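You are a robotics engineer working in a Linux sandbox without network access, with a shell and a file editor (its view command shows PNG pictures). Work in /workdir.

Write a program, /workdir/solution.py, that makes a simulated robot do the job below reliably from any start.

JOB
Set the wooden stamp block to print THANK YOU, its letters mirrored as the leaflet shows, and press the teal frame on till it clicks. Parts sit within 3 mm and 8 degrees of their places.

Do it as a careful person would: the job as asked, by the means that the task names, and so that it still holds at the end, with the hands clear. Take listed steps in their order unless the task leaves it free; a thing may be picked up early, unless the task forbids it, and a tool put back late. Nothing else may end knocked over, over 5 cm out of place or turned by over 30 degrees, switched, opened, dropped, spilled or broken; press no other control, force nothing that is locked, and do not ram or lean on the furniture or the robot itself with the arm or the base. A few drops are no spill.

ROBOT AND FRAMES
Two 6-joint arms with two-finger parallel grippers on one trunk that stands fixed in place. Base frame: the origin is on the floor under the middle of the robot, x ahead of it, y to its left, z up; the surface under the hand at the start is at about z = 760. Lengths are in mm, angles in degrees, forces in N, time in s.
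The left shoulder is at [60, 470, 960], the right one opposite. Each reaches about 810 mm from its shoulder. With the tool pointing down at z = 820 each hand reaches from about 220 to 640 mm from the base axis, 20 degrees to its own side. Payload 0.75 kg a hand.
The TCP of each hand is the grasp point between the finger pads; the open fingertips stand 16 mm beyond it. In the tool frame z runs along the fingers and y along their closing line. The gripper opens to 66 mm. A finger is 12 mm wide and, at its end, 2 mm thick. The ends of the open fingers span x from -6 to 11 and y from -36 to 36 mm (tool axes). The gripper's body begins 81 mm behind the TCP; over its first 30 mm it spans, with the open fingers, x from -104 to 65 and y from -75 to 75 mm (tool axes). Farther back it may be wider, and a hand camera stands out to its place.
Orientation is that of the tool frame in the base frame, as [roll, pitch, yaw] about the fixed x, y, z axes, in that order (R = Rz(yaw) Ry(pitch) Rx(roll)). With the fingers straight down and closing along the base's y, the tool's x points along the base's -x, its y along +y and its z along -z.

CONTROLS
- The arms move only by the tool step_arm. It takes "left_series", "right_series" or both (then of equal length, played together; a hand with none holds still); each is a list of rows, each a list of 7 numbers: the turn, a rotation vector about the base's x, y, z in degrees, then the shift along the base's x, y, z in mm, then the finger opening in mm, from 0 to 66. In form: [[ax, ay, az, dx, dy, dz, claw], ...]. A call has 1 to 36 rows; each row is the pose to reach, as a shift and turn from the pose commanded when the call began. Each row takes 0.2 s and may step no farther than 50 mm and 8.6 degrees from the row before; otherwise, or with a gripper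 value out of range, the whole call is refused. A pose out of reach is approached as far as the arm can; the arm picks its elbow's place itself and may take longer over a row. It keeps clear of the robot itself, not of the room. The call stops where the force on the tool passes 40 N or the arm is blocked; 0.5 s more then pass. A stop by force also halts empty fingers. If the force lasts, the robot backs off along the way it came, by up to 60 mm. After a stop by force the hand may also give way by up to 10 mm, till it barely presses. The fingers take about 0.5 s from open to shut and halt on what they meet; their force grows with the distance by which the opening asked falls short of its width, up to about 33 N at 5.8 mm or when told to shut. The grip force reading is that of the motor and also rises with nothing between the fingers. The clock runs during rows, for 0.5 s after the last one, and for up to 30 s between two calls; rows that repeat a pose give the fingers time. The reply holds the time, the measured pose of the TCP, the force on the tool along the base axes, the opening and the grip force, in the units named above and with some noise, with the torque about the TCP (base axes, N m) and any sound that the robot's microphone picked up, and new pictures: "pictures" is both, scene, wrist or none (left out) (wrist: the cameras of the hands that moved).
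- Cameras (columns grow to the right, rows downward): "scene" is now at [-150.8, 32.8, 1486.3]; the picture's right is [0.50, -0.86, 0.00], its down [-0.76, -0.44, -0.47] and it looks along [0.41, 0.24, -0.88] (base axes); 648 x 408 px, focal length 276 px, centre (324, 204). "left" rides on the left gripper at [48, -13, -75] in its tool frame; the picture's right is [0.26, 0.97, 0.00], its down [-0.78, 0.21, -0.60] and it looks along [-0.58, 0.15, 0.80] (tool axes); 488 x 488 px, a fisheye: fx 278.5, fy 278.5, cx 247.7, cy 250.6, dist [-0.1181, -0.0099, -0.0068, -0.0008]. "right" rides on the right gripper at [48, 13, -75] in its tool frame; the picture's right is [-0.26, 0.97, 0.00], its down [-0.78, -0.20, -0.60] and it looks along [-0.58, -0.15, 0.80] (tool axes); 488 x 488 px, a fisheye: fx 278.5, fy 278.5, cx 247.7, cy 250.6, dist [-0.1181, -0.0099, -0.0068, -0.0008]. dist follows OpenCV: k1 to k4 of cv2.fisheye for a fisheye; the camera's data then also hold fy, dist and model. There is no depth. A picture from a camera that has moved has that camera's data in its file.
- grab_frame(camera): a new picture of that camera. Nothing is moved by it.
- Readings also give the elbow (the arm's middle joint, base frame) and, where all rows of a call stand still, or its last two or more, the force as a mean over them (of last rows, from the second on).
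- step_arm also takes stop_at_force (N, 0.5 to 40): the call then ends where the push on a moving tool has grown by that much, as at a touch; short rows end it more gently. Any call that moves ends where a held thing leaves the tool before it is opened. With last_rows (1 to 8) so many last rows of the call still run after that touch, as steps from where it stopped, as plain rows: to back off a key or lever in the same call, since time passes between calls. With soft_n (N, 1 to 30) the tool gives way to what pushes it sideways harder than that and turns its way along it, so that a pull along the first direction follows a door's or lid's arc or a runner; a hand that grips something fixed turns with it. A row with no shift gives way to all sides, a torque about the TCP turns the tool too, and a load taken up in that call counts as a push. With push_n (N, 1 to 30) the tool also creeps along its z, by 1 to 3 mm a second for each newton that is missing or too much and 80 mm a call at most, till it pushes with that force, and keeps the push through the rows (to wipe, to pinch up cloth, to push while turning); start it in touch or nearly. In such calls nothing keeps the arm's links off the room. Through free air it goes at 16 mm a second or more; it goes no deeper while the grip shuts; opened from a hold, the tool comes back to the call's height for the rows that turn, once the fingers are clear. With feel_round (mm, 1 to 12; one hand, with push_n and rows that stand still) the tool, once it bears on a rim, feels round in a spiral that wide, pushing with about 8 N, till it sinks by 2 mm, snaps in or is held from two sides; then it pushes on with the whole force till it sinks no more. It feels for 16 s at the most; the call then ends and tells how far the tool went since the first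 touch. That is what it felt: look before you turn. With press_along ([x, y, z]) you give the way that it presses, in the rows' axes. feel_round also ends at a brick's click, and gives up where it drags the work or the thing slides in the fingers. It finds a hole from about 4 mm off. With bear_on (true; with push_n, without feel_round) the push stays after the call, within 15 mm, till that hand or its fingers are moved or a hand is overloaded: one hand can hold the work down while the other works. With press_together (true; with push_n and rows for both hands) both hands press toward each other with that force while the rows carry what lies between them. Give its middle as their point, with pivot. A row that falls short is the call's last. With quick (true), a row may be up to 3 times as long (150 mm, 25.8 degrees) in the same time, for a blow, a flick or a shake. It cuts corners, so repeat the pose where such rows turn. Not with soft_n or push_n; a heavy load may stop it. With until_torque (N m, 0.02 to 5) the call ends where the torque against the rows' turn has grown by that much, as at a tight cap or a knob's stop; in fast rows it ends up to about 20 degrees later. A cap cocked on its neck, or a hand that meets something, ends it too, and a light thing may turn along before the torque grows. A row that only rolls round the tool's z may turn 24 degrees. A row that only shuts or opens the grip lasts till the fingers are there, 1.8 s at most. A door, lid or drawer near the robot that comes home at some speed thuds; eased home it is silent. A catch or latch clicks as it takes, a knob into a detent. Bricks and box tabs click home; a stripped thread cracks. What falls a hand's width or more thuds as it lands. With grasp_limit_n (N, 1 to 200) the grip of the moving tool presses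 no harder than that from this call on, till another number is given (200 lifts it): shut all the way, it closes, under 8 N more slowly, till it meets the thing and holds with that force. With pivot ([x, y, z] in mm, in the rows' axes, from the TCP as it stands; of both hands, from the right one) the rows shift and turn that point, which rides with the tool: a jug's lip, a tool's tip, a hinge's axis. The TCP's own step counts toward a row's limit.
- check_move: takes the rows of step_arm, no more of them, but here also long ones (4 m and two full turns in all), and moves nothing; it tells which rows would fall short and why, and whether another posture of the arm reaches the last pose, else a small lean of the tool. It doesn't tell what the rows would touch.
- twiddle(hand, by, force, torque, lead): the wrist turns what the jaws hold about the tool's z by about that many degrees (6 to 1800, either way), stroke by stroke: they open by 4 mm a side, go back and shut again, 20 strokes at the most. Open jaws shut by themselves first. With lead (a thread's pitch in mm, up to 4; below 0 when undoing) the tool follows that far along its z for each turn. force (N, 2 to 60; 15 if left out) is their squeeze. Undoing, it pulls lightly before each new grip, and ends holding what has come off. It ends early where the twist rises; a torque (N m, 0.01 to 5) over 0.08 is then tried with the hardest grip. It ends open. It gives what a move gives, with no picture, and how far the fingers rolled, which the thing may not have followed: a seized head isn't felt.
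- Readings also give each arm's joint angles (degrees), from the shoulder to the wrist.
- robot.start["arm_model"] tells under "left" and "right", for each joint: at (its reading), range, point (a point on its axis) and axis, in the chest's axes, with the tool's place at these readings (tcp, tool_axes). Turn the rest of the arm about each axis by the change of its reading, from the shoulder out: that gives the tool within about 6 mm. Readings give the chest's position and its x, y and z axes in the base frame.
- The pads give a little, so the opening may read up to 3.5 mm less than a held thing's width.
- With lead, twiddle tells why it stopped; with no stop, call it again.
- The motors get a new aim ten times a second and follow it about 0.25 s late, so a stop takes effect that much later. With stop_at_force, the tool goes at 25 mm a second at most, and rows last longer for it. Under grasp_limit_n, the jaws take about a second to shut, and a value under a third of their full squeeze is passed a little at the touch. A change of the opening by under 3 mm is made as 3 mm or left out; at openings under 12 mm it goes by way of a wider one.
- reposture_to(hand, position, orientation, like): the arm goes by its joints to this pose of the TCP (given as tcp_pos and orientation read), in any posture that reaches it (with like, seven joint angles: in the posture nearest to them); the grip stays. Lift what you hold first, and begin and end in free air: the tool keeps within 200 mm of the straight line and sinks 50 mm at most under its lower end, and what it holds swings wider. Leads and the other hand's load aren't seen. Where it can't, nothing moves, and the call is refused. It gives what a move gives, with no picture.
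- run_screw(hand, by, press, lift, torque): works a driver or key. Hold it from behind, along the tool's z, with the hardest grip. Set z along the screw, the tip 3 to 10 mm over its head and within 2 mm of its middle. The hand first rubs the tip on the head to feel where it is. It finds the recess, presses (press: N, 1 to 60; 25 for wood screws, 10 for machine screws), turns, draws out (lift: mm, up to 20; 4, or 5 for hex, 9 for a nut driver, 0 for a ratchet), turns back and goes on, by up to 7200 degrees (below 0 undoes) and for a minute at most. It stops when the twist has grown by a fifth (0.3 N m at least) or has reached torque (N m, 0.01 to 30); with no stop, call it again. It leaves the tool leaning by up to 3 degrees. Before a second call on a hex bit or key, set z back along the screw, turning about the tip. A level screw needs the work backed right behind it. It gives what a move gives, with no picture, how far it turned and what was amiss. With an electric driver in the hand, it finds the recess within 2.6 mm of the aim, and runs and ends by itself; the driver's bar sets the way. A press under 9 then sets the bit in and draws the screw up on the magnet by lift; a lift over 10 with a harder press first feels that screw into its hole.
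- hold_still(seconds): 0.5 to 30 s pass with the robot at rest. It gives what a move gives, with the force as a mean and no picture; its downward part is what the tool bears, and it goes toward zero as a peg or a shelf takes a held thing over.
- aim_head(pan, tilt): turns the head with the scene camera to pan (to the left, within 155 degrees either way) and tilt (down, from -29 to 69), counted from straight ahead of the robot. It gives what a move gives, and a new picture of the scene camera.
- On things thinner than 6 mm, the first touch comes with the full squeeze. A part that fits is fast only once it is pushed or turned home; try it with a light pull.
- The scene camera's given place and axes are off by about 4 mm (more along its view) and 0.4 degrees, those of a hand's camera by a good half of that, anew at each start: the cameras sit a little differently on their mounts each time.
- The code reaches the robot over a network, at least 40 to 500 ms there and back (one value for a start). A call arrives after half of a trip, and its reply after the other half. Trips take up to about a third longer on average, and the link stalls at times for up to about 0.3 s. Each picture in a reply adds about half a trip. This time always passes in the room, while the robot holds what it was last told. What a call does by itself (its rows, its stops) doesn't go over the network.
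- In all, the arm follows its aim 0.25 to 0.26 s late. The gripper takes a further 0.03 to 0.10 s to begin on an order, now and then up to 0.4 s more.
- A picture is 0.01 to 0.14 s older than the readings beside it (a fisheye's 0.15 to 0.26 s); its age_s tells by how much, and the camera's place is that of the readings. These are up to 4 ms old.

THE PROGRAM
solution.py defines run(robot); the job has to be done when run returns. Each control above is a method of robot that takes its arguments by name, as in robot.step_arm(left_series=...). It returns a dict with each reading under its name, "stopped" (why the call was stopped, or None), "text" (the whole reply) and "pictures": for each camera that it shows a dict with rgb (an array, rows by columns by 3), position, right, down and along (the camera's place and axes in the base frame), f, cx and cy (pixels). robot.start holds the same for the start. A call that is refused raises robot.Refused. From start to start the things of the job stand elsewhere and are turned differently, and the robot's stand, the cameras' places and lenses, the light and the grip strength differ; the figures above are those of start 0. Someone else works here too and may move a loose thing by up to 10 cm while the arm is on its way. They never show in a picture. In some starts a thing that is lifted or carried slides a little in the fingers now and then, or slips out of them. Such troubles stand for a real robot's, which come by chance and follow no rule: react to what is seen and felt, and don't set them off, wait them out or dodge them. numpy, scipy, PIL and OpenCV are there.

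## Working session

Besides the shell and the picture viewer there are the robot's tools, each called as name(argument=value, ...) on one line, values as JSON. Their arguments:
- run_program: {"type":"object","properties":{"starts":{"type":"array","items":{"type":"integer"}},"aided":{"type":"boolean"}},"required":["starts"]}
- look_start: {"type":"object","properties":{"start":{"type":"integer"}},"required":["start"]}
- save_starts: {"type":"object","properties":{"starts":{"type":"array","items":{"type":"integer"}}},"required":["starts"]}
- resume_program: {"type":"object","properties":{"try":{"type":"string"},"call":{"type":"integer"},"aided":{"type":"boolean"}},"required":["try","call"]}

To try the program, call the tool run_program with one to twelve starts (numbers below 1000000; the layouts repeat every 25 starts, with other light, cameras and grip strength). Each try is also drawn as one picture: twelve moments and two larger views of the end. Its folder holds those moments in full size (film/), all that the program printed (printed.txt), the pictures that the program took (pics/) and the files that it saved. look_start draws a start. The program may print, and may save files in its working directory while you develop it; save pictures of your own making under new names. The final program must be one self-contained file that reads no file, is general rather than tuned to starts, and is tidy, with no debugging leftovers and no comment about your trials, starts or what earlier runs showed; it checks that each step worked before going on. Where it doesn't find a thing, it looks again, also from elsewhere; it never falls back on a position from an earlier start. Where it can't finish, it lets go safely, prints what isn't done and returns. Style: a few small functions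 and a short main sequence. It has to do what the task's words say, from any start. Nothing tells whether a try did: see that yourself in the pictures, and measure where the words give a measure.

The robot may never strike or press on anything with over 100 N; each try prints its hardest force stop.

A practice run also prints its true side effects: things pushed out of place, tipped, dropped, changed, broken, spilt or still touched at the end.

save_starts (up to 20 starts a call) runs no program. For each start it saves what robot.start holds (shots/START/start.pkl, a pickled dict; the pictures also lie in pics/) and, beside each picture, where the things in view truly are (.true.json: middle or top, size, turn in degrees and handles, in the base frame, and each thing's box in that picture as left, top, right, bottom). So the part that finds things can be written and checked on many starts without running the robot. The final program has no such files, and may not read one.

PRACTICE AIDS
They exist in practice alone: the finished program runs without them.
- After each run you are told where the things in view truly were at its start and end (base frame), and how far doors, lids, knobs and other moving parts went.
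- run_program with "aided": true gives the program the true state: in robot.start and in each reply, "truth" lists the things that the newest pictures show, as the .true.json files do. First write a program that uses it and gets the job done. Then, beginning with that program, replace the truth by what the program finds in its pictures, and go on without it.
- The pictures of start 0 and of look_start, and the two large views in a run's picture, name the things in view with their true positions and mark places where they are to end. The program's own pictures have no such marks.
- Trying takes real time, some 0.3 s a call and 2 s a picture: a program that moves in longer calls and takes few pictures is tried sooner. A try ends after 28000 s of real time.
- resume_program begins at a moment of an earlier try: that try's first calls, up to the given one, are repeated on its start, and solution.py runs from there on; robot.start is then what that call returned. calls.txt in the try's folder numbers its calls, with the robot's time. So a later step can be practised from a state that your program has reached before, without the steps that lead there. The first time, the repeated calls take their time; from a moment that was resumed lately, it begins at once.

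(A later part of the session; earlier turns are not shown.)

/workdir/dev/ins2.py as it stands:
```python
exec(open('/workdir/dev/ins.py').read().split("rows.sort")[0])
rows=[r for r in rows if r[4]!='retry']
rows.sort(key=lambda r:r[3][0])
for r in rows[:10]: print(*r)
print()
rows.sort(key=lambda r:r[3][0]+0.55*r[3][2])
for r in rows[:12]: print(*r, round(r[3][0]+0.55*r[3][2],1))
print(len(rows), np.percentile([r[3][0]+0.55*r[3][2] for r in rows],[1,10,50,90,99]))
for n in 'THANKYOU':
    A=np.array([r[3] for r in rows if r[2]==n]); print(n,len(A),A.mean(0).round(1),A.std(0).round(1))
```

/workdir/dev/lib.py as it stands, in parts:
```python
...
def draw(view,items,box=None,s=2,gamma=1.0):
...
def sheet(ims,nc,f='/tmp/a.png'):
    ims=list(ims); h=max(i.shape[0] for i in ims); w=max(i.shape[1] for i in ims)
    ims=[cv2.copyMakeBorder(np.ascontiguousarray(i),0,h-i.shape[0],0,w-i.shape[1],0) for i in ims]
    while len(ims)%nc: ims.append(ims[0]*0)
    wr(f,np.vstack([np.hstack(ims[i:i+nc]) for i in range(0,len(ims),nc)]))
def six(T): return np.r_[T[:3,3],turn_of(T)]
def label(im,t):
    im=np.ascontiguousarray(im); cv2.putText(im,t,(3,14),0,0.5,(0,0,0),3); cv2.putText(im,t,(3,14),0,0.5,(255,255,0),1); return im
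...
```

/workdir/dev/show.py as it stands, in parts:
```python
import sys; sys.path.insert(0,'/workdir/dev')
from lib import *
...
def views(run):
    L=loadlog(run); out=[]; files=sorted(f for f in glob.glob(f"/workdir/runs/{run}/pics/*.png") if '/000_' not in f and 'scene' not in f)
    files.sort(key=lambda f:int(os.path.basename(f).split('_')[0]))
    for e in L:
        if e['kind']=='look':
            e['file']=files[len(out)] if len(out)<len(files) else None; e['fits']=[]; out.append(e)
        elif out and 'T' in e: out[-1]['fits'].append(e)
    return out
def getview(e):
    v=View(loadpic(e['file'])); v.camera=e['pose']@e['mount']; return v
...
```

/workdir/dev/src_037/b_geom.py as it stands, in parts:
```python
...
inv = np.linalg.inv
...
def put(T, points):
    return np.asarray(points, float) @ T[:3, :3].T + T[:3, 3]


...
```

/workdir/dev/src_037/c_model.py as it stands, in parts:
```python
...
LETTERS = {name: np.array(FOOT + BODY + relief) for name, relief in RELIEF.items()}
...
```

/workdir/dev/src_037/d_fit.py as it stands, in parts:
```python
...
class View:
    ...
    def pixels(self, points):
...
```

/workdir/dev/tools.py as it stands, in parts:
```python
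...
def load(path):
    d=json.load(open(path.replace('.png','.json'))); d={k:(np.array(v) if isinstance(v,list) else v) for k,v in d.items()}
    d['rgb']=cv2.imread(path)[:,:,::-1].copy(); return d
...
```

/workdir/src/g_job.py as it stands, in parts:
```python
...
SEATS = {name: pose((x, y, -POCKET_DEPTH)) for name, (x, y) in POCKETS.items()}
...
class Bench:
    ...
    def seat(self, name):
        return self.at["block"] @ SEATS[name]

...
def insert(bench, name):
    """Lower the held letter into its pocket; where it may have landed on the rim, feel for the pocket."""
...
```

run_program(starts=[444,441,327])

```text
start 444: the program ran to its end; ended at 1538 s after 779 calls; force stops 1, the hardest at 42 N; side effects: none; picture: runs/038_start444/film.png
truly, at the start (base frame, mm): wooden stamp block middle [400.0, 163.0, 772.0], turned 153.0 degrees; letter a block middle [470.0, 22.0, 776.0], turned -90.0 degrees; letter h block middle [470.0, -26.0, 776.0], turned -90.0 degrees; letter k block middle [470.0, -74.0, 776.0], turned -90.0 degrees; letter n block middle [470.0, -122.0, 776.0], turned -90.0 degrees; letter o block middle [420.0, 22.0, 776.0], turned -90.0 degrees; letter t block middle [420.0, -26.0, 776.0], turned -90.0 degrees; letter u block middle [420.0, -74.0, 776.0], turned -90.0 degrees; letter y block middle [420.0, -122.0, 776.0], turned -90.0 degrees; teal keeper frame middle [387.0, 367.0, 770.0], turned 135.0 degrees; green type tray middle [445.0, -50.0, 765.0], turned -90.0 degrees; scalloped lunch box front wall middle [363.0, -452.0, 913.0], turned to 71.9 degrees (shut 0.0, open 90.0); scalloped lunch box right front flap middle [272.0, -487.0, 899.0], turned to 82.6 degrees (shut 0.0, open 90.0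); lid stamp leaflet middle [776.0, 279.0, 896.0], turned -83.0 degrees; scalloped lunch box middle [365.0, -503.0, 820.0], turned -178.0 degrees; scalloped lunch box right wall middle [265.0, -529.0, 845.0], turned to 69.4 degrees (shut 0.0, open 90.0)
truly, at the end (base frame, mm): wooden stamp block middle [406.0, 165.0, 772.0], turned 157.0 degrees; letter a block middle [417.0, 189.0, 790.0], turned -23.0 degrees; letter h block middle [436.0, 181.0, 790.0], turned -23.0 degrees; letter k block middle [341.0, -20.0, 768.0], turned 141.0 degrees; letter n block middle [397.0, 197.0, 790.0], turned -23.0 degrees; letter o block middle [420.0, 22.0, 776.0], turned -90.0 degrees; letter t block middle [455.0, 172.0, 790.0], turned -23.0 degrees; letter u block middle [420.0, -74.0, 776.0], turned -90.0 degrees; letter y block middle [420.0, -122.0, 776.0], turned -90.0 degrees; teal keeper frame middle [387.0, 367.0, 770.0], turned 135.0 degrees; scalloped lunch box front wall middle [363.0, -452.0, 913.0], turned to 71.9 degrees (shut 0.0, open 90.0); scalloped lunch box right front flap middle [272.0, -487.0, 899.0], turned to 82.6 degrees (shut 0.0, open 90.0); scalloped lunch box middle [365.0, -503.0, 820.0], turned -178.0 degrees; scalloped lunch box right wall middle [265.0, -529.0, 845.0], turned to 69.4 degrees (shut 0.0, open 90.0); green type tray middle [445.0, -50.0, 765.0], turned -90.0 degrees; rubber stamp middle [605.0, -395.0, 799.0], turned -82.0 degrees
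truly, parts that move: scalloped lunch box front wall turns from 0 (shut) to 90 (open) degrees: 71.9 at the start, 71.9 to 71.9 on the way, 71.9 at the end; scalloped lunch box right front flap turns from 0 (shut) to 90 (open) degrees: 82.6 at the start, 82.6 to 82.6 on the way, 82.6 at the end; scalloped lunch box right wall turns from 0 (shut) to 90 (open) degrees: 69.4 at the start, 69.4 to 69.4 on the way, 69.4 at the end; scalloped lunch box left front flap turns from 0 (shut) to 90 (open) degrees: 82.5 at the start, 82.5 to 82.5 on the way, 82.5 at the end; scalloped lunch box left wall turns from 0 (shut) to 90 (open) degrees: 69 at the start, 69 to 69 on the way, 69 at the end; scalloped lunch box back wall turns from 0 (shut) to 90 (open) degrees: 57.3 at the start, 57.3 to 57.3 on the way, 57.3 at the end
Mishap: H does not sit in its pocket.
Mishap: A does not sit in its pocket.
Mishap: N was not where it had been.
Mishap: N does not sit in its pocket.
Mishap: K does not sit in its pocket.
Mishap: K was not where it had been.
Mishap: the left arm was stopped: stopped in row 3 (left hand): the force on the tool passed its limit at 42 N (the readings are from after the stop); the commanded pose is now the measured one.
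Mishap: K was not where it had been.
Mishap: K has slid in the fingers.
Mishap: the letter K is nowhere to be seen.
Mishap: the letter K is nowhere to be seen.
Mishap: the letter K is nowhere to be seen.
Mishap: the letter K is nowhere to be seen.
Mishap: the letter K is nowhere to be seen.
Mishap: the letter K is nowhere to be seen.
Mishap: the letter K is nowhere to be seen.
Mishap: the letter K is nowhere to be seen.
Mishap: the letter K is nowhere to be seen.
Mishap: the letter K is nowhere to be seen.
Mishap: the letter K is nowhere to be seen.
Not done: these letters are not set: K Y O U
Not done: the frame is not pressed on.
cpu 40

start 441: the program ran to its end; ended at 932 s after 506 calls; force stops 0; side effects: none; picture: runs/038_start441/film.png
truly, at the start (base frame, mm): wooden stamp block middle [418.0, 141.0, 772.0], turned -174.0 degrees; letter a block middle [470.0, 22.0, 776.0], turned -90.0 degrees; letter h block middle [470.0, -26.0, 776.0], turned -90.0 degrees; letter k block middle [470.0, -74.0, 776.0], turned -90.0 degrees; letter n block middle [470.0, -122.0, 776.0], turned -90.0 degrees; letter o block middle [420.0, 22.0, 776.0], turned -90.0 degrees; letter t block middle [420.0, -26.0, 776.0], turned -90.0 degrees; letter u block middle [420.0, -74.0, 776.0], turned -90.0 degrees; letter y block middle [420.0, -122.0, 776.0], turned -90.0 degrees; teal keeper frame middle [398.0, 285.0, 770.0], turned -51.0 degrees; green type tray middle [445.0, -50.0, 765.0], turned -90.0 degrees; scalloped lunch box front wall middle [363.0, -452.0, 913.0], turned to 71.9 degrees (shut 0.0, open 90.0); scalloped lunch box left front flap middle [456.0, -479.0, 900.0], turned to 82.5 degrees (shut 0.0, open 90.0); scalloped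 lunch box right front flap middle [272.0, -487.0, 899.0], turned to 82.6 degrees (shut 0.0, open 90.0); scalloped lunch box middle [365.0, -503.0, 820.0], turned -178.0 degrees; rubber stamp middle [605.0, -395.0, 799.0], turned -82.0 degrees
truly, at the end (base frame, mm): wooden stamp block middle [418.0, 141.0, 772.0], turned -174.0 degrees; letter a block middle [470.0, 22.0, 776.0], turned -90.0 degrees; letter h block middle [438.0, 171.0, 794.0], turned 9.0 degrees; letter k block middle [470.0, -74.0, 776.0], turned -90.0 degrees; letter n block middle [470.0, -122.0, 776.0], turned -90.0 degrees; letter o block middle [420.0, 22.0, 776.0], turned -90.0 degrees; letter t block middle [458.0, 171.0, 790.0], turned 6.0 degrees; letter u block middle [420.0, -74.0, 776.0], turned -90.0 degrees; letter y block middle [420.0, -122.0, 776.0], turned -90.0 degrees; teal keeper frame middle [398.0, 285.0, 770.0], turned -51.0 degrees; scalloped lunch box front wall middle [363.0, -452.0, 913.0], turned to 71.9 degrees (shut 0.0, open 90.0); scalloped lunch box right front flap middle [272.0, -487.0, 899.0], turned to 82.6 degrees (shut 0.0, open 90.0); scalloped lunch box middle [365.0, -503.0, 820.0], turned -178.0 degrees; scalloped lunch box right wall middle [265.0, -529.0, 845.0], turned to 69.4 degrees (shut 0.0, open 90.0); scalloped lunch box left wall middle [468.0, -521.0, 845.0], turned to 69.0 degrees (shut 0.0, open 90.0); green type tray middle [445.0, -50.0, 765.0], turned -90.0 degrees
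truly, parts that move: scalloped lunch box front wall turns from 0 (shut) to 90 (open) degrees: 71.9 at the start, 71.9 to 71.9 on the way, 71.9 at the end; scalloped lunch box left front flap turns from 0 (shut) to 90 (open) degrees: 82.5 at the start, 82.5 to 82.5 on the way, 82.5 at the end; scalloped lunch box right front flap turns from 0 (shut) to 90 (open) degrees: 82.6 at the start, 82.6 to 82.6 on the way, 82.6 at the end; scalloped lunch box right wall turns from 0 (shut) to 90 (open) degrees: 69.4 at the start, 69.4 to 69.4 on the way, 69.4 at the end; scalloped lunch box left wall turns from 0 (shut) to 90 (open) degrees: 69 at the start, 69 to 69 on the way, 69 at the end
Mishap: H does not sit in its pocket.
Mishap: H was not where it had been.
Mishap: H was not where it had been.
Mishap: H was not where it had been.
Mishap: H was not where it had been.
Mishap: H was not where it had been.
Mishap: the letter H is nowhere to be seen.
Mishap: the letter H is nowhere to be seen.
Mishap: the letter H is nowhere to be seen.
Mishap: the letter H is nowhere to be seen.
Mishap: the letter H is nowhere to be seen.
Mishap: the letter H is nowhere to be seen.
Mishap: H was not where it had been.
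Mishap: H was not where it had been.
Mishap: the letter H is nowhere to be seen.
Mishap: the letter H is nowhere to be seen.
Mishap: the letter H is nowhere to be seen.
Mishap: the letter H is nowhere to be seen.
Mishap: H was not where it had been.
Mishap: H was not where it had been.
Not done: these letters are not set: H A N K Y O U
Not done: the frame is not pressed on.
cpu 30

start 327: the program ran to its end; ended at 1352 s after 721 calls; force stops 0; side effects: none; picture: runs/038_start327/film.png
truly, at the start (base frame, mm): wooden stamp block middle [444.0, 159.0, 772.0], turned 19.0 degrees; letter a block middle [470.0, 22.0, 776.0], turned -90.0 degrees; letter h block middle [470.0, -26.0, 776.0], turned -90.0 degrees; letter k block middle [470.0, -74.0, 776.0], turned -90.0 degrees; letter n block middle [470.0, -122.0, 776.0], turned -90.0 degrees; letter o block middle [420.0, 22.0, 776.0], turned -90.0 degrees; letter t block middle [420.0, -26.0, 776.0], turned -90.0 degrees; letter u block middle [420.0, -74.0, 776.0], turned -90.0 degrees; letter y block middle [420.0, -122.0, 776.0], turned -90.0 degrees; teal keeper frame middle [476.0, 348.0, 773.0], turned 129.0 degrees; green type tray middle [445.0, -50.0, 765.0], turned -90.0 degrees; scalloped lunch box front wall middle [363.0, -452.0, 913.0], turned to 71.9 degrees (shut 0.0, open 90.0); scalloped lunch box left front flap middle [456.0, -479.0, 900.0], turned to 82.5 degrees (shut 0.0, open 90.0); scalloped lunch box right front flap middle [272.0, -487.0, 899.0], turned to 82.6 degrees (shut 0.0, open 90.0); rubber stamp middle [605.0, -395.0, 799.0], turned -82.0 degrees; scalloped lunch box middle [365.0, -503.0, 820.0], turned -178.0 degrees
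truly, at the end (base frame, mm): wooden stamp block middle [443.0, 161.0, 772.0], turned 19.0 degrees; letter a block middle [417.0, 179.0, 788.0], turned -161.0 degrees; letter h block middle [455.0, 192.0, 790.0], turned 19.0 degrees; letter k block middle [470.0, -74.0, 776.0], turned -90.0 degrees; letter n block middle [470.0, -122.0, 776.0], turned -90.0 degrees; letter o block middle [420.0, 22.0, 776.0], turned -90.0 degrees; letter t block middle [474.0, 199.0, 790.0], turned 20.0 degrees; letter u block middle [420.0, -74.0, 776.0], turned -90.0 degrees; letter y block middle [420.0, -122.0, 776.0], turned -90.0 degrees; teal keeper frame middle [476.0, 348.0, 773.0], turned 129.0 degrees; scalloped lunch box front wall middle [363.0, -452.0, 913.0], turned to 71.9 degrees (shut 0.0, open 90.0); scalloped lunch box right front flap middle [272.0, -487.0, 899.0], turned to 82.6 degrees (shut 0.0, open 90.0); scalloped lunch box middle [365.0, -503.0, 820.0], turned -178.0 degrees; scalloped lunch box left front flap middle [456.0, -479.0, 900.0], turned to 82.5 degrees (shut 0.0, open 90.0); scalloped lunch box right wall middle [265.0, -529.0, 845.0], turned to 69.4 degrees (shut 0.0, open 90.0); scalloped lunch box left wall middle [468.0, -521.0, 845.0], turned to 69.0 degrees (shut 0.0, open 90.0)
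truly, parts that move: scalloped lunch box front wall turns from 0 (shut) to 90 (open) degrees: 71.9 at the start, 71.9 to 71.9 on the way, 71.9 at the end; scalloped lunch box left front flap turns from 0 (shut) to 90 (open) degrees: 82.5 at the start, 82.5 to 82.5 on the way, 82.5 at the end; scalloped lunch box right front flap turns from 0 (shut) to 90 (open) degrees: 82.6 at the start, 82.6 to 82.6 on the way, 82.6 at the end; scalloped lunch box right wall turns from 0 (shut) to 90 (open) degrees: 69.4 at the start, 69.4 to 69.4 on the way, 69.4 at the end; scalloped lunch box left wall turns from 0 (shut) to 90 (open) degrees: 69 at the start, 69 to 69 on the way, 69 at the end
Mishap: T was not where it had been.
Mishap: H does not sit in its pocket.
Mishap: A does not sit in its pocket.
Mishap: the letter A is nowhere to be seen.
Mishap: the letter A is nowhere to be seen.
Mishap: the letter A is nowhere to be seen.
Mishap: the letter A is nowhere to be seen.
Mishap: the letter A is nowhere to be seen.
Mishap: the letter A is nowhere to be seen.
Mishap: the letter A is nowhere to be seen.
Mishap: the letter A is nowhere to be seen.
Mishap: the letter A is nowhere to be seen.
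Mishap: the letter A is nowhere to be seen.
Mishap: the letter A is nowhere to be seen.
Mishap: the letter A is nowhere to be seen.
Mishap: the letter A is nowhere to be seen.
Mishap: the letter A is nowhere to be seen.
Mishap: the letter A is nowhere to be seen.
Mishap: the letter A is nowhere to be seen.
Mishap: the letter A is nowhere to be seen.
Not done: these letters are not set: A N K Y O U
Not done: the frame is not pressed on.
cpu 43
```

```bash
cd /workdir; for r in 444 441 327; do echo == $r; python3 dev/show.py 038_start$r cocked,trouble,seated | cut -c1-150 | head -48; done
```

```text
== 444
48 seated name=T T=[  0.0  -0.1  -0.1  -0.0   0.1   0.0] share=0.83
100 seated name=H T=[ -1.6   0.2  -0.4  -0.2  -1.2  -0.0] share=0.31
100 trouble text=H does not sit in its pocket
103 cocked name=H share=0.72 T=[ -6.2   0.4   3.9   1.1  27.5  -0.9]
105 cocked name=H share=0.74 T=[ -6.5  -0.1   4.3  -0.3  29.2  -1.0]
119 seated name=H T=[ -0.0  -0.0  -0.2  -0.1  -0.0   0.4] share=0.83
174 seated name=A T=[ -0.4  -0.3  -0.1   0.3  -0.1  -0.4] share=0.19
174 trouble text=A does not sit in its pocket
177 cocked name=A share=0.74 T=[ -0.0   5.1   3.6  25.2  -1.1  -0.3]
179 cocked name=A share=0.67 T=[  0.6   4.6   2.0  22.6   0.1  -0.9]
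194 seated name=A T=[ -0.1  -0.1  -0.1   0.1  -0.1   0.1] share=0.8
224 trouble text=N was not where it had been
246 seated name=N T=[  0.5   0.2   0.2  -0.3   0.1   1.3] share=0.18
246 trouble text=N does not sit in its pocket
249 cocked name=N share=0.69 T=[  1.1  -4.4   3.1 -23.4  -3.3   0.1]
251 cocked name=N share=0.62 T=[  0.4  -4.6   1.8 -23.1   1.0   0.1]
267 seated name=N T=[  0.0  -0.4  -0.1   0.1  -0.1   1.0] share=0.74
314 seated name=K T=[  0.0   0.0   0.0  -0.0   0.0  -0.0] share=0.0
314 trouble text=K does not sit in its pocket
317 cocked name=K share=0.37 T=[ -1.5   1.8   5.1   6.1  -1.9   1.1]
328 trouble text=K was not where it had been
337 trouble text=the left arm was stopped: stopped in row 3 (left hand): the force on the tool passed its limit at 42 N (the readings are from after t
344 trouble text=K was not where it had been
378 trouble text=K has slid in the fingers
428 trouble text=the letter K is nowhere to be seen
463 trouble text=the letter K is nowhere to be seen
498 trouble text=the letter K is nowhere to be seen
533 trouble text=the letter K is nowhere to be seen
568 trouble text=the letter K is nowhere to be seen
603 trouble text=the letter K is nowhere to be seen
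638 trouble text=the letter K is nowhere to be seen
673 trouble text=the letter K is nowhere to be seen
708 trouble text=the letter K is nowhere to be seen
743 trouble text=the letter K is nowhere to be seen
778 trouble text=the letter K is nowhere to be seen
== 441
53 seated name=T T=[  0.1  -0.1  -0.1  -0.0   0.1   0.4] share=0.81
105 seated name=H T=[  1.0   0.4   0.3  -0.4   0.8   0.8] share=0.15
105 trouble text=H does not sit in its pocket
108 cocked name=H share=0.42 T=[  3.3  -1.4   4.5 -23.2   1.7   3.7]
112 trouble text=H was not where it had been
115 cocked name=H share=0.46 T=[ -1.6  -2.5   2.5 -22.1   3.9   7.4]
119 trouble text=H was not where it had been
122 cocked name=H share=0.46 T=[ -1.6  -2.7   2.7 -22.9   3.8   7.7]
126 trouble text=H was not where it had been
129 cocked name=H share=0.45 T=[ -1.9  -1.1   1.9 -22.9   3.8   7.5]
133 trouble text=H was not where it had been
136 cocked name=H share=0.45 T=[ -1.5  -2.6   2.3 -23.0   3.8   6.9]
140 trouble text=H was not where it had been
143 cocked name=H share=0.44 T=[ -1.7  -2.8   3.6 -22.1   3.0   8.1]
174 trouble text=the letter H is nowhere to be seen
177 cocked name=H share=0.44 T=[ -1.5  -2.8   2.7 -23.4   2.9   6.8]
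207 trouble text=the letter H is nowhere to be seen
210 cocked name=H share=0.44 T=[ -1.5  -2.5   2.6 -22.0   3.6   7.4]
240 trouble text=the letter H is nowhere to be seen
243 cocked name=H share=0.46 T=[ -1.6  -2.8   3.3 -22.6   3.1   7.9]
273 trouble text=the letter H is nowhere to be seen
276 cocked name=H share=0.45 T=[ -1.6  -2.6   3.2 -21.8   3.2   8.6]
306 trouble text=the letter H is nowhere to be seen
309 cocked name=H share=0.46 T=[ -1.5  -2.8   2.7 -23.1   3.4   7.1]
339 trouble text=the letter H is nowhere to be seen
342 cocked name=H share=0.45 T=[ -1.6  -2.1   2.6 -20.6   3.6   8.5]
352 trouble text=H was not where it had been
364 trouble text=H was not where it had been
396 trouble text=the letter H is nowhere to be seen
428 trouble text=the letter H is nowhere to be seen
460 trouble text=the letter H is nowhere to be seen
492 trouble text=the letter H is nowhere to be seen
498 trouble text=H was not where it had been
501 cocked name=H share=0.46 T=[ -1.5  -2.4   2.5 -22.1   3.5   8.1]
505 trouble text=H was not where it had been
== 327
13 trouble text=T was not where it had been
63 seated name=T T=[ -0.0  -0.1  -0.0   0.1   0.0   0.5] share=0.85
112 seated name=H T=[ -1.7   0.1  -0.4  -0.1  -1.3   0.4] share=0.34
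112 trouble text=H does not sit in its pocket
115 cocked name=H share=0.81 T=[ -5.5  -0.9   4.6  -1.6  24.5   0.1]
117 cocked name=H share=0.81 T=[ -5.1  -0.6   3.8  -0.9  25.1   0.6]
136 seated name=H T=[ -0.0   0.0  -0.1  -0.1   0.1  -0.1] share=0.86
193 seated name=A T=[ -0.4  -0.0  -0.1   0.0  -0.3  -0.4] share=0.04
193 trouble text=A does not sit in its pocket
196 cocked name=A share=0.4 T=[  4.6  -1.9   7.8   0.5  -0.2   0.4]
224 trouble text=the letter A is nowhere to be seen
227 cocked name=A share=0.43 T=[  4.5  -1.6   8.3   0.7  -1.5   0.8]
255 trouble text=the letter A is nowhere to be seen
258 cocked name=A share=0.47 T=[  3.2  -0.2   6.6   2.9  22.1  -0.3]
286 trouble text=the letter A is nowhere to be seen
289 cocked name=A share=0.44 T=[  3.2  -0.1   6.5   3.5  22.4   0.1]
317 trouble text=the letter A is nowhere to be seen
320 cocked name=A share=0.4 T=[  4.5  -1.8   8.1   0.1  -1.2   0.5]
348 trouble text=the letter A is nowhere to be seen
351 cocked name=A share=0.44 T=[  3.3  -1.7   6.1  -1.0  22.7  -0.3]
379 trouble text=the letter A is nowhere to be seen
382 cocked name=A share=0.44 T=[  3.3  -0.1   6.1   2.9  22.6   0.5]
410 trouble text=the letter A is nowhere to be seen
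413 cocked name=A share=0.46 T=[  3.2  -0.1   6.0   3.4  23.4   0.5]
441 trouble text=the letter A is nowhere to be seen
444 cocked name=A share=0.41 T=[  4.6  -1.9   7.6  -0.1  -1.1   0.3]
472 trouble text=the letter A is nowhere to be seen
475 cocked name=A share=0.39 T=[ -2.7   7.1   6.6  26.6  -0.2   0.6]
503 trouble text=the letter A is nowhere to be seen
506 cocked name=A share=0.42 T=[  4.5  -1.6   8.1   1.1  -1.2   0.9]
534 trouble text=the letter A is nowhere to be seen
537 cocked name=A share=0.44 T=[  3.4  -1.7   5.5  -0.4  23.1   0.3]
565 trouble text=the letter A is nowhere to be seen
568 cocked name=A share=0.46 T=[  3.1  -0.2   6.8   3.5  21.8  -0.2]
596 trouble text=the letter A is nowhere to be seen
599 cocked name=A share=0.45 T=[  3.2  -0.1   6.5   3.7  22.3   0.6]
627 trouble text=the letter A is nowhere to be seen
630 cocked name=A share=0.47 T=[  3.2  -0.1   6.6   2.6  21.8  -0.2]
658 trouble text=the letter A is nowhere to be seen
661 cocked name=A share=0.43 T=[  4.5  -1.6   8.2   2.9  -1.1  -0.4]
689 trouble text=the letter A is nowhere to be seen
692 cocked name=A share=0.46 T=[  3.1  -0.2   6.9   2.6  22.0  -0.8]
720 trouble text=the letter A is nowhere to be seen
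```

```bash
cd /workdir; cat > dev/ck.py <<'E'
import sys; sys.path.insert(0,'/workdir/dev')
from show import *
ims=[]
for run in sys.argv[1:]:
    n=0
    for e in views(run):
        c=[f for f in e['fits'] if f['kind']=='cocked']; b=[f for f in e['fits'] if f['kind']=='block']
        if c and e['file'] and n<8:
            n+=1; v=getview(e); seat=b[-1]['T']@SEATS[c[0]['name']]; p=v.pixels(put(seat,(0,0,10))).astype(int)
            ims.append(label(draw(v,[(seat@c[0]['T'],LETTERS[c[0]['name']])],(p[0]-55,p[1]-55,p[0]+55,p[1]+55),3),f"{run[-3:]} {e['call']} {c[0]['name']} {c[0]['share']:.2f}"))
sheet(ims,6)
E
python3 dev/ck.py 038_start444 038_start441 038_start327
```

```text
(no output)
```

View /tmp/a.png

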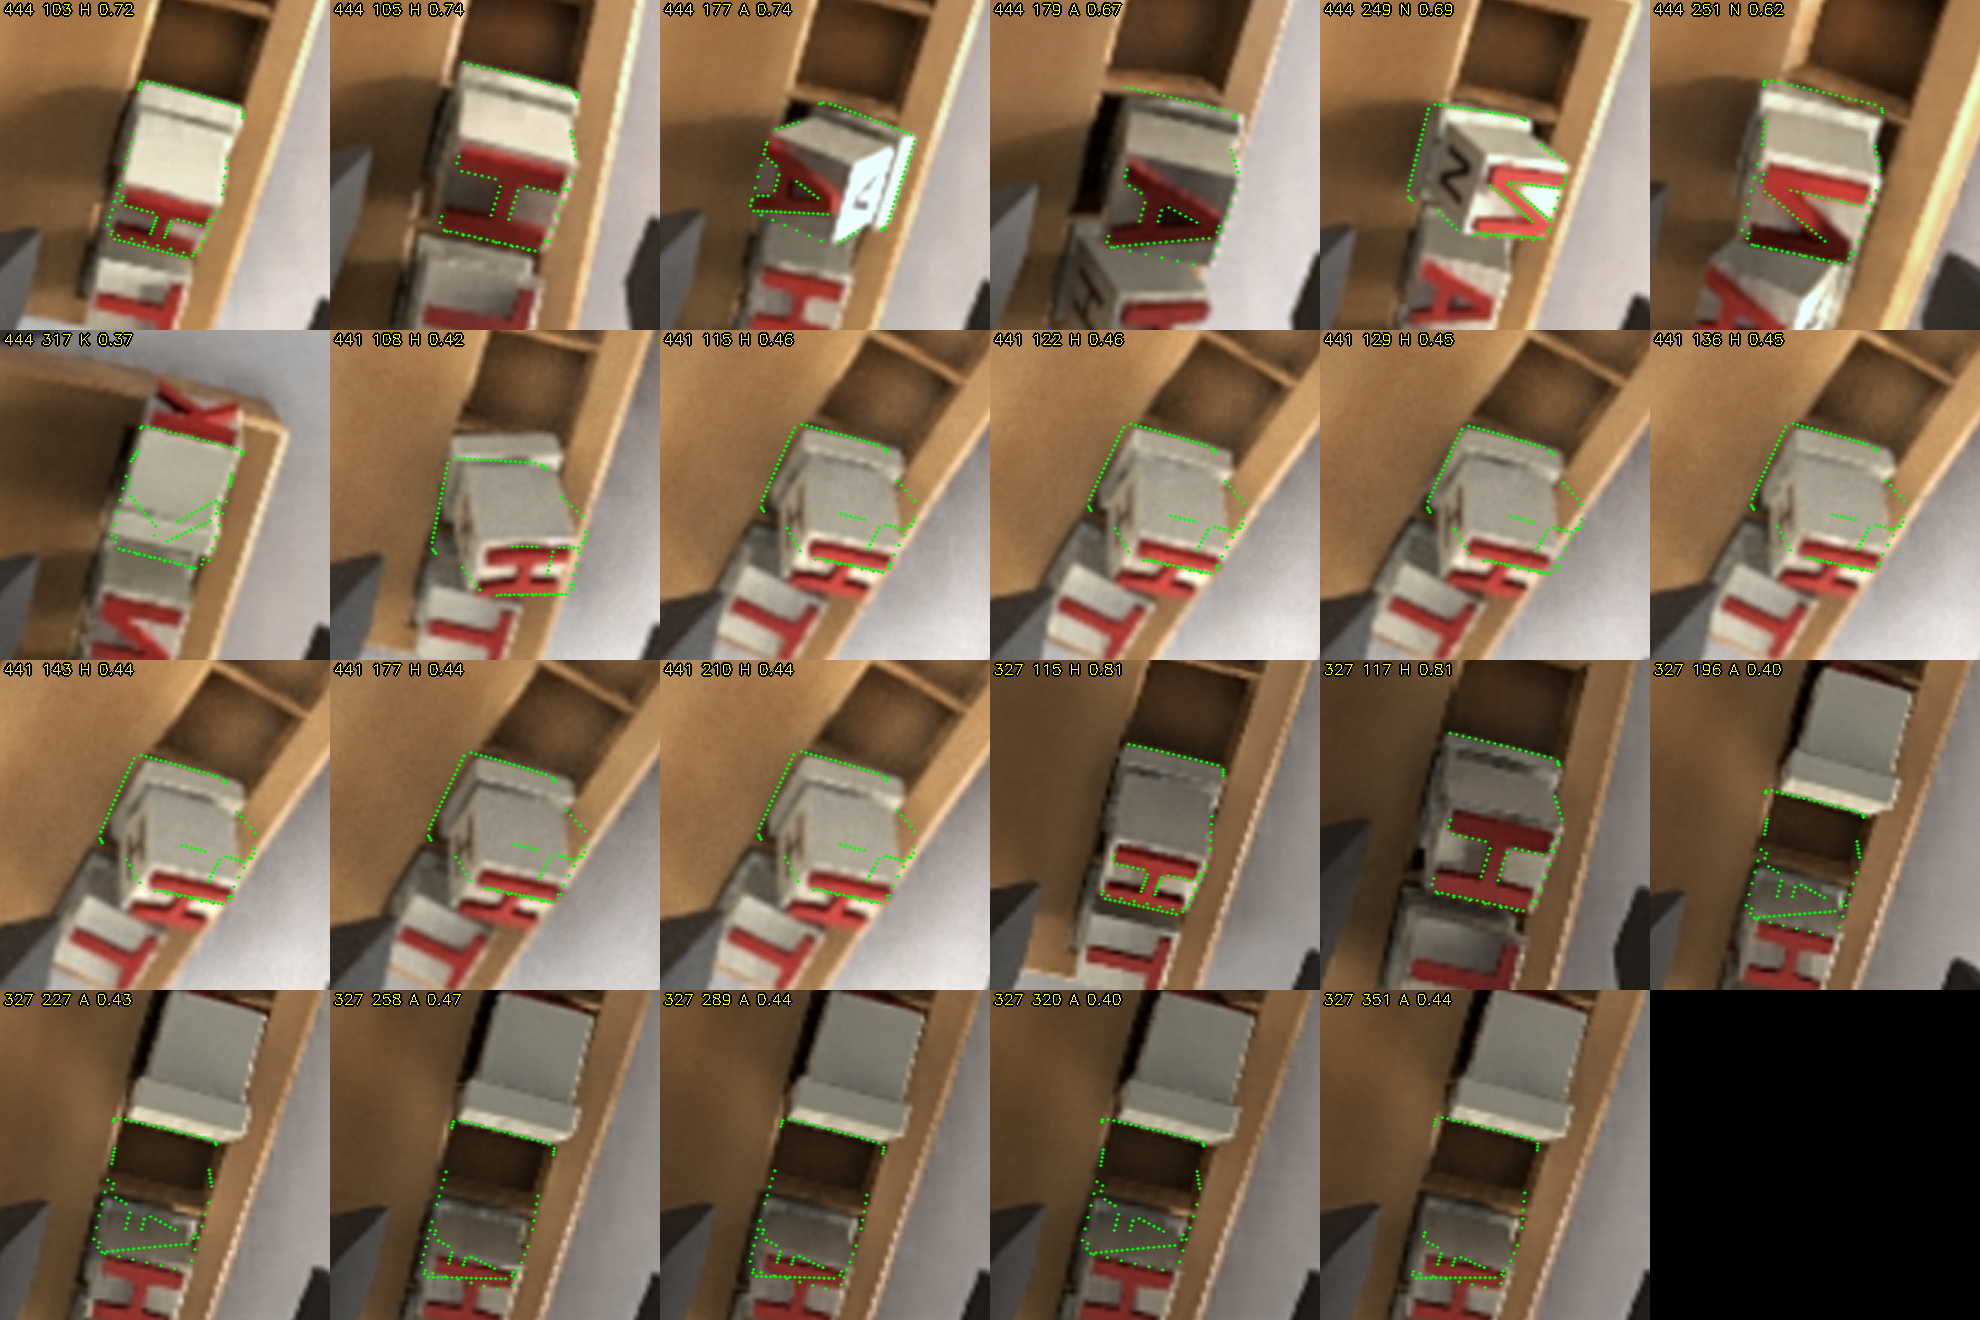

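```bash
cd /workdir; cat dev/ins.py; python3 - <<'E'
import sys; sys.path.insert(0,'/workdir/dev')
from show import *
for run in sorted(glob.glob('/workdir/runs/03[1-8]_*')):
    if not os.path.exists(run+'/log.pkl'): continue
    L=pickle.load(open(run+'/log.pkl','rb'))
    for i,e in enumerate(L):
        if e['kind']=='call' and any('fe' in x and ('round' in x or 'felt' in x) for x in e['extra']):
            pc=[x for x in L[:i] if x['kind']=='call'][-1]
            pb=[x for x in L[:i] if x['kind']=='block'][-1]; nb=[x for x in L[i:] if x['kind']=='block'][0]
            pe=[x for x in L[:i] if x['kind']=='end' and x['call']>e['call']-2]; ne=[x for x in L[i:] if x['kind']=='end'][0]
            ns=[x for x in L[i:] if x['kind']=='seated'][0]
            print(os.path.basename(run),e['call'],ns['name'],'dt',round(e['rep']['clock']-pc['rep']['clock'],1),'dz',round(e['rep']['left_tcp_pos'][2]-pc['rep']['left_tcp_pos'][2],1),'blk',six(inv(pb['T'])@nb['T'])[[0,1,5]],'before',six(pe[0]['T'])[:3] if pe else None,'after',six(ne['T'])[:3],ns['call']-e['call']); print('     ',' '.join(e['extra'])[:260])
E
```

```text
import sys; sys.path.insert(0,'/workdir/dev')
from show import *
rows=[]
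for pat in sys.argv[1:]:
  for d in sorted(glob.glob('/workdir/runs/'+pat)):
    if not os.path.exists(d+'/log.pkl'): continue
    L=[e for e in pickle.load(open(d+'/log.pkl','rb')) if e['kind'] in('end','seated','held','block')]
    load=None
    for i,e in enumerate(L):
        if e['kind']=='held': load=e['name']
        if e['kind']=='end' and load!='frame' and L[i-1]['kind']=='block' and L[i-1]['call']==e['call'] and L[i-2]['kind']=='held' and L[i-2]['call']==e['call']:
            nxt=next((f for f in L[i+1:] if f['kind'] in('seated','held')),None)
            res='retry' if nxt is None or nxt['kind']=='held' else f"share {nxt['share']:.2f} {six(nxt['T'])}"
            rows.append((os.path.basename(d),e['call'],load,six(e['T']),res))
rows.sort(key=lambda r:-r[3][2])
print(len(rows))
for r in rows[:28]: print(*r)
A=np.array([r[3] for r in rows if r[4]!='retry']); print(np.percentile(A,[1,10,50,90,99],axis=0))
print('lateral'); rows.sort(key=lambda r:-abs(r[3][:2]).max())
for r in rows[:14]: print(*r)
```

```bash
cd /workdir; python3 dev/ins2.py '031_*' '036_*'; python3 - <<'E'
import sys; sys.path.insert(0,'/workdir/dev')
from show import *
import collections
C=collections.Counter()
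import re
for run in sorted(glob.glob('/workdir/runs/0[0-3]*')):
    if not os.path.exists(run+'/log.pkl'): continue
    try: L=pickle.load(open(run+'/log.pkl','rb'))
    except Exception as ex: continue
    for i,e in enumerate(L):
        if e['kind']=='call':
            for x in e.get('extra',[]): C[re.sub(r'-?[\d.]+','#',x)[:200]]+=1
for k,v in C.most_common(30): print(v,k)
E
ls runs | cut -c1-3 | uniq -c | tail -14; cat runs/03[2-5]*/printed.txt | head -60; ls dev
```

```text
031_start306 158 A [ -0.8   0.0   0.7   0.1   0.8  -0.6] share 0.79 [ -0.1  -0.0  -0.1  -0.1  -0.2   0.6]
036_start329 418 U [ -0.8  -1.3   3.5  -1.2   1.2  -0.4] share 0.83 [  0.0  -0.0  -0.0  -0.1  -0.1   0.4]
031_start317 128 A [ -0.6   0.4   3.6   1.3   0.9   0.2] share 0.81 [  0.3   0.1   0.1  -0.0   0.0  -0.5]
036_start327 291 Y [ -0.6  -1.1   3.4  -0.8  -0.2  -0.1] share 0.81 [  0.0  -0.1  -0.0  -0.0   0.0   0.3]
036_start327 159 A [ -0.5  -0.7   3.1  -0.3   1.2  -0.5] share 0.80 [  0.0  -0.1   0.0   0.1  -0.1  -0.2]
031_start323 352 U [ -0.3  -0.3   2.5   1.0   0.2   0.4] share 0.86 [  0.0  -0.0  -0.1  -0.1   0.0  -0.3]
031_start316 230 K [ -0.3  -0.4   0.7  -1.9   5.3  -1.2] share 0.74 [ -0.1   0.0   0.1  -0.1  -0.3  -0.5]
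031_start325 300 O [ -0.3   0.6   2.4   1.9   0.2   0.4] share 0.84 [ -0.1  -0.1   0.0   0.0  -0.1   0.0]
031_start323 190 N [ -0.2  -0.9   2.6  -1.1   1.0  -0.3] share 0.80 [  0.1  -0.0  -0.0  -0.1   0.2   0.4]
031_start322 225 N [ -0.1   0.4   3.2   1.2  -0.4  -0.5] share 0.78 [ -0.0  -0.3  -0.1   0.1  -0.0   0.1]

031_start306 158 A [ -0.8   0.0   0.7   0.1   0.8  -0.6] share 0.79 [ -0.1  -0.0  -0.1  -0.1  -0.2   0.6] -0.4
031_start306 257 K [  1.9   0.9  -3.3   1.3  -0.2   0.2] share 0.73 [ -0.1  -0.2   0.0  -0.1  -0.5  -0.6] 0.1
036_start328 237 K [  1.6   0.7  -2.6  -0.0  -0.5   1.1] share 0.75 [  0.0  -0.0   0.0  -0.3  -0.4   0.4] 0.1
031_start316 230 K [ -0.3  -0.4   0.7  -1.9   5.3  -1.2] share 0.74 [ -0.1   0.0   0.1  -0.1  -0.3  -0.5] 0.1
036_start326 152 A [  0.5  -0.5  -0.4  -1.5  -1.6  -1.8] share 0.81 [  0.0  -0.0   0.0   0.0  -0.2  -0.7] 0.3
031_start323 270 Y [  0.3  -1.0   0.2  -0.8   0.3  -0.2] share 0.74 [  0.2  -0.2   0.0   0.1   0.1  -0.0] 0.4
036_start334 292 K [  0.9  -0.5  -0.8  -0.5  -0.6  -0.0] share 0.83 [  0.0  -0.1   0.1  -0.1  -0.2  -0.2] 0.4
036_start334 359 Y [  1.0  -0.3  -0.9  -1.3  -0.3  -0.1] share 0.81 [ -0.0   0.0  -0.1  -0.1   0.1   0.3] 0.5
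031_start320 299 Y [  0.7  -0.1  -0.3  -1.1  -1.8   0.2] share 0.81 [ -0.2   0.2  -0.1  -0.2  -0.1   0.2] 0.5
036_start329 166 A [  0.9  -1.0  -0.6  -1.4  -1.0  -0.1] share 0.76 [ -0.1  -0.1  -0.1   0.1  -0.0  -0.6] 0.5
031_start322 272 K [  1.2   0.3  -1.1   0.1  -2.8   0.1] share 0.81 [ -0.0  -0.1   0.0  -0.0  -0.3  -0.5] 0.6
036_start329 221 N [  1.5  -0.5  -1.6  -1.0  -2.1   1.9] share 0.73 [ -0.1  -0.3  -0.1  -0.0  -0.0   1.5] 0.6
190 [  0.1   0.7   1.7   2.6   3.6]
T 24 [  1.5  -0.1   0.9   0.1  -2.3  -0.1] [  0.9   0.4   1.2   0.6   2.1   0.5]
H 24 [  1.3   0.1   0.5   0.2  -1.8   0.0] [  0.8   0.4   1.6   0.9   1.6   0.5]
A 24 [  1.0  -0.1   0.7   0.1  -2.0  -0.3] [  0.9   0.5   1.2   1.1   1.9   0.6]
N 24 [  0.9  -0.0   1.8  -0.1  -1.1   0.1] [  0.7   0.5   1.4   0.8   1.2   0.6]
K 24 [  1.1   0.3   0.2   0.3  -1.7   0.1] [  0.8   0.5   1.8   0.8   2.3   0.5]
Y 24 [  1.2  -0.0   1.3  -0.1  -2.9   0.2] [  0.8   0.6   1.3   0.9   4.4   0.5]
O 23 [  1.0  -0.1   0.8   0.6  -1.7   0.1] [  0.8   0.5   0.7   0.8   1.5   0.8]
U 23 [  1.3   0.2   0.8   0.3  -1.5   0.1] [  1.0   0.5   1.5   0.8   1.4   0.8]
      1 025
      8 026
     12 027
      1 028
      1 029
     12 030
     12 031
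      1 032
      1 033
      1 034
      3 035
     12 036
     12 037
      3 038
start [309.6, -10.3, 791.9] 12.8 [2.2, -5.0, 4.2] [{'name': 'letter o block', 'centre': [309.0, -18.0, 779.0], 'size': [18.0, 18.0, 24.0], 'yaw': -91.0, 'tilt': 0, 'foot_top_z': [767.0, 791.0]}]
held None None None [{'name': 'letter o block', 'centre': [309.0, -18.0, 779.0], 'size': [18.0, 18.0, 24.0], 'yaw': -91.0, 'tilt': 0, 'foot_top_z': [767.0, 791.0]}]
open [309.3, -9.8, 791.1] 24.9 [1.9, -3.4, 4.5] [{'name': 'letter o block', 'centre': [309.0, -17.0, 772.0], 'size': [18.0, 18.0, 24.0], 'yaw': -88.0, 'tilt': 0, 'foot_top_z': [760.0, 784.0]}]
up [304.9, -1.7, 801.3] 24.9 [-1.2, 3.5, -8.6] [{'name': 'letter o block', 'centre': [308.0, -13.0, 772.0], 'size': [18.0, 18.0, 24.0], 'yaw': -91.0, 'tilt': 0, 'foot_top_z': [760.0, 784.0]}]
[310.2, -12.4, 829.7] [{'name': 'letter o block', 'centre': [273.0, -23.0, 768.0], 'size': [18.0, 18.0, 24.0], 'yaw': -80.0, 'tilt': 94, 'foot_top_z': [759.0, 778.0]}]
[{'name': 'letter o block', 'centre': [273.0, -23.0, 768.0], 'size': [18.0, 18.0, 24.0], 'yaw': -80.0, 'tilt': 94, 'foot_top_z': [759.0, 778.0]}]
[309.3, -9.9, 791.0] [{'name': 'letter o block', 'centre': [273.0, -23.0, 768.0], 'size': [18.0, 18.0, 24.0], 'yaw': -80.0, 'tilt': 94, 'foot_top_z': [759.0, 778.0]}]
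[{'name': 'letter o block', 'centre': [273.0, -23.0, 768.0], 'size': [18.0, 18.0, 24.0], 'yaw': -80.0, 'tilt': 94, 'foot_top_z': [759.0, 778.0]}]
Mishap: the block does not stay in its place.
The frame has clicked home.
cpu 13
Mishap: U was not where it had been.
The frame has clicked home.
cpu 15
The frame has clicked home.
cpu 14
base.py
base2.py
build.sh
bundle.py
calls.py
ck.py
cock.py
e1.py
e2.py
e3.py
e4.py
e5.py
final.sh
fr.py
framefit.py
glyphfit.py
held.py
ins.py
ins2.py
kin.py
lib.py
log.py
mnt.py
pics.py
resume.py
show.py
solution_037.py
src_027
src_030
src_037
t444.py
tilt.py
tools.py
v0.py
x1.py
x2.py
x3.py
x4.py
x5.py
x6.pyTraceback (most recent call last):
  File "<stdin>", line 11, in <module>
TypeError: tuple indices must be integers or slices, not str
```

```bash
cd /workdir; python3 - <<'E'
import sys; sys.path.insert(0,'/workdir/dev')
from show import *
import collections
keys=collections.Counter()
for run in sorted(glob.glob('/workdir/runs/0[1-3]*')):
    if not os.path.exists(run+'/log.pkl'): continue
    try: L=pickle.load(open(run+'/log.pkl','rb'))
    except Exception as ex: continue
    if not L or not isinstance(L[0],dict): continue
    for i,e in enumerate(L):
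        if e['kind']=='call' and 'rep' in e:
            odd={k:v for k,v in e['rep'].items() if v and not any(k.endswith(s) for s in ('tcp_pos','orientation','wrist_force','moment','opening','grasp_force','angles','elbow','clock','position','axes','tilt'))}
            for k in odd: keys[k]+=1
            if any(k not in('heard','stopped') and 'mean' not in k for k in odd) and keys['shown']<30: keys['shown']+=1; print(os.path.basename(run),e['call'],str(odd)[:300])
print(keys)
E
grep -l feel_round runs/*/solution.py | cut -c6-8 | uniq | tr '\n' ' '
```

```text
013 014 015 016 017 018 019 020 021 022 023 024 025 026 027 028 029 030 031 035 036 037 038 Traceback (most recent call last):
  File "<stdin>", line 11, in <module>
KeyError: 'kind'
```

```bash
cd /workdir; python3 - <<'E'
import sys; sys.path.insert(0,'/workdir/dev')
from show import *
import collections
keys=collections.Counter()
for run in sorted(glob.glob('/workdir/runs/0[1-3]*')):
    if not os.path.exists(run+'/log.pkl'): continue
    try: L=pickle.load(open(run+'/log.pkl','rb'))
    except Exception as ex: continue
    if not L or not isinstance(L[0],dict) or 'kind' not in L[0]: continue
    for i,e in enumerate(L):
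        if e['kind']=='call' and 'rep' in e:
            odd={k:v for k,v in e['rep'].items() if v and not any(k.endswith(s) for s in ('tcp_pos','orientation','wrist_force','moment','opening','grasp_force','angles','elbow','clock','position','axes','tilt'))}
            for k in odd: keys[k]+=1
            if 'feel' in str(odd)+str(e.get('extra')) or 'felt' in str(odd)+str(e.get('extra')):
                pc=[x for x in L[:i] if x['kind']=='call'][-1]
                print(os.path.basename(run),e['call'],'dt',round(e['rep']['clock']-pc['rep']['clock'],1),np.array(e['rep']['left_tcp_pos'])-pc['rep']['left_tcp_pos'],str(odd)[:200],str(e['extra'])[:250])
print(keys)
E
```

```text
Counter({"left joints allow a turn about the tool's z of": 17163, "right joints allow a turn about the tool's z of": 9626, 'left_mean force': 4763, 'right_mean force': 4763, 'stops so far': 367, 'the left tool went since the first touch': 136, 'stopped': 75, 'heard': 65, 'stopped in row 15 (left hand)': 51, 'stopped in row 4 (left hand)': 7, 'stopped in row 13 (left hand)': 4, 'stopped in row 10 (left hand)': 3, 'stopped in row 8 (left hand)': 2, 'stopped in row 9 (left hand)': 2, 'stopped in row 5 (left hand)': 1, 'stopped in row 6 (left hand)': 1, 'stopped in row 14 (left hand)': 1, 'stopped in row 23 (left hand)': 1, 'stopped in row 11 (left hand)': 1, 'stopped in row 3 (left hand)': 1})
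```

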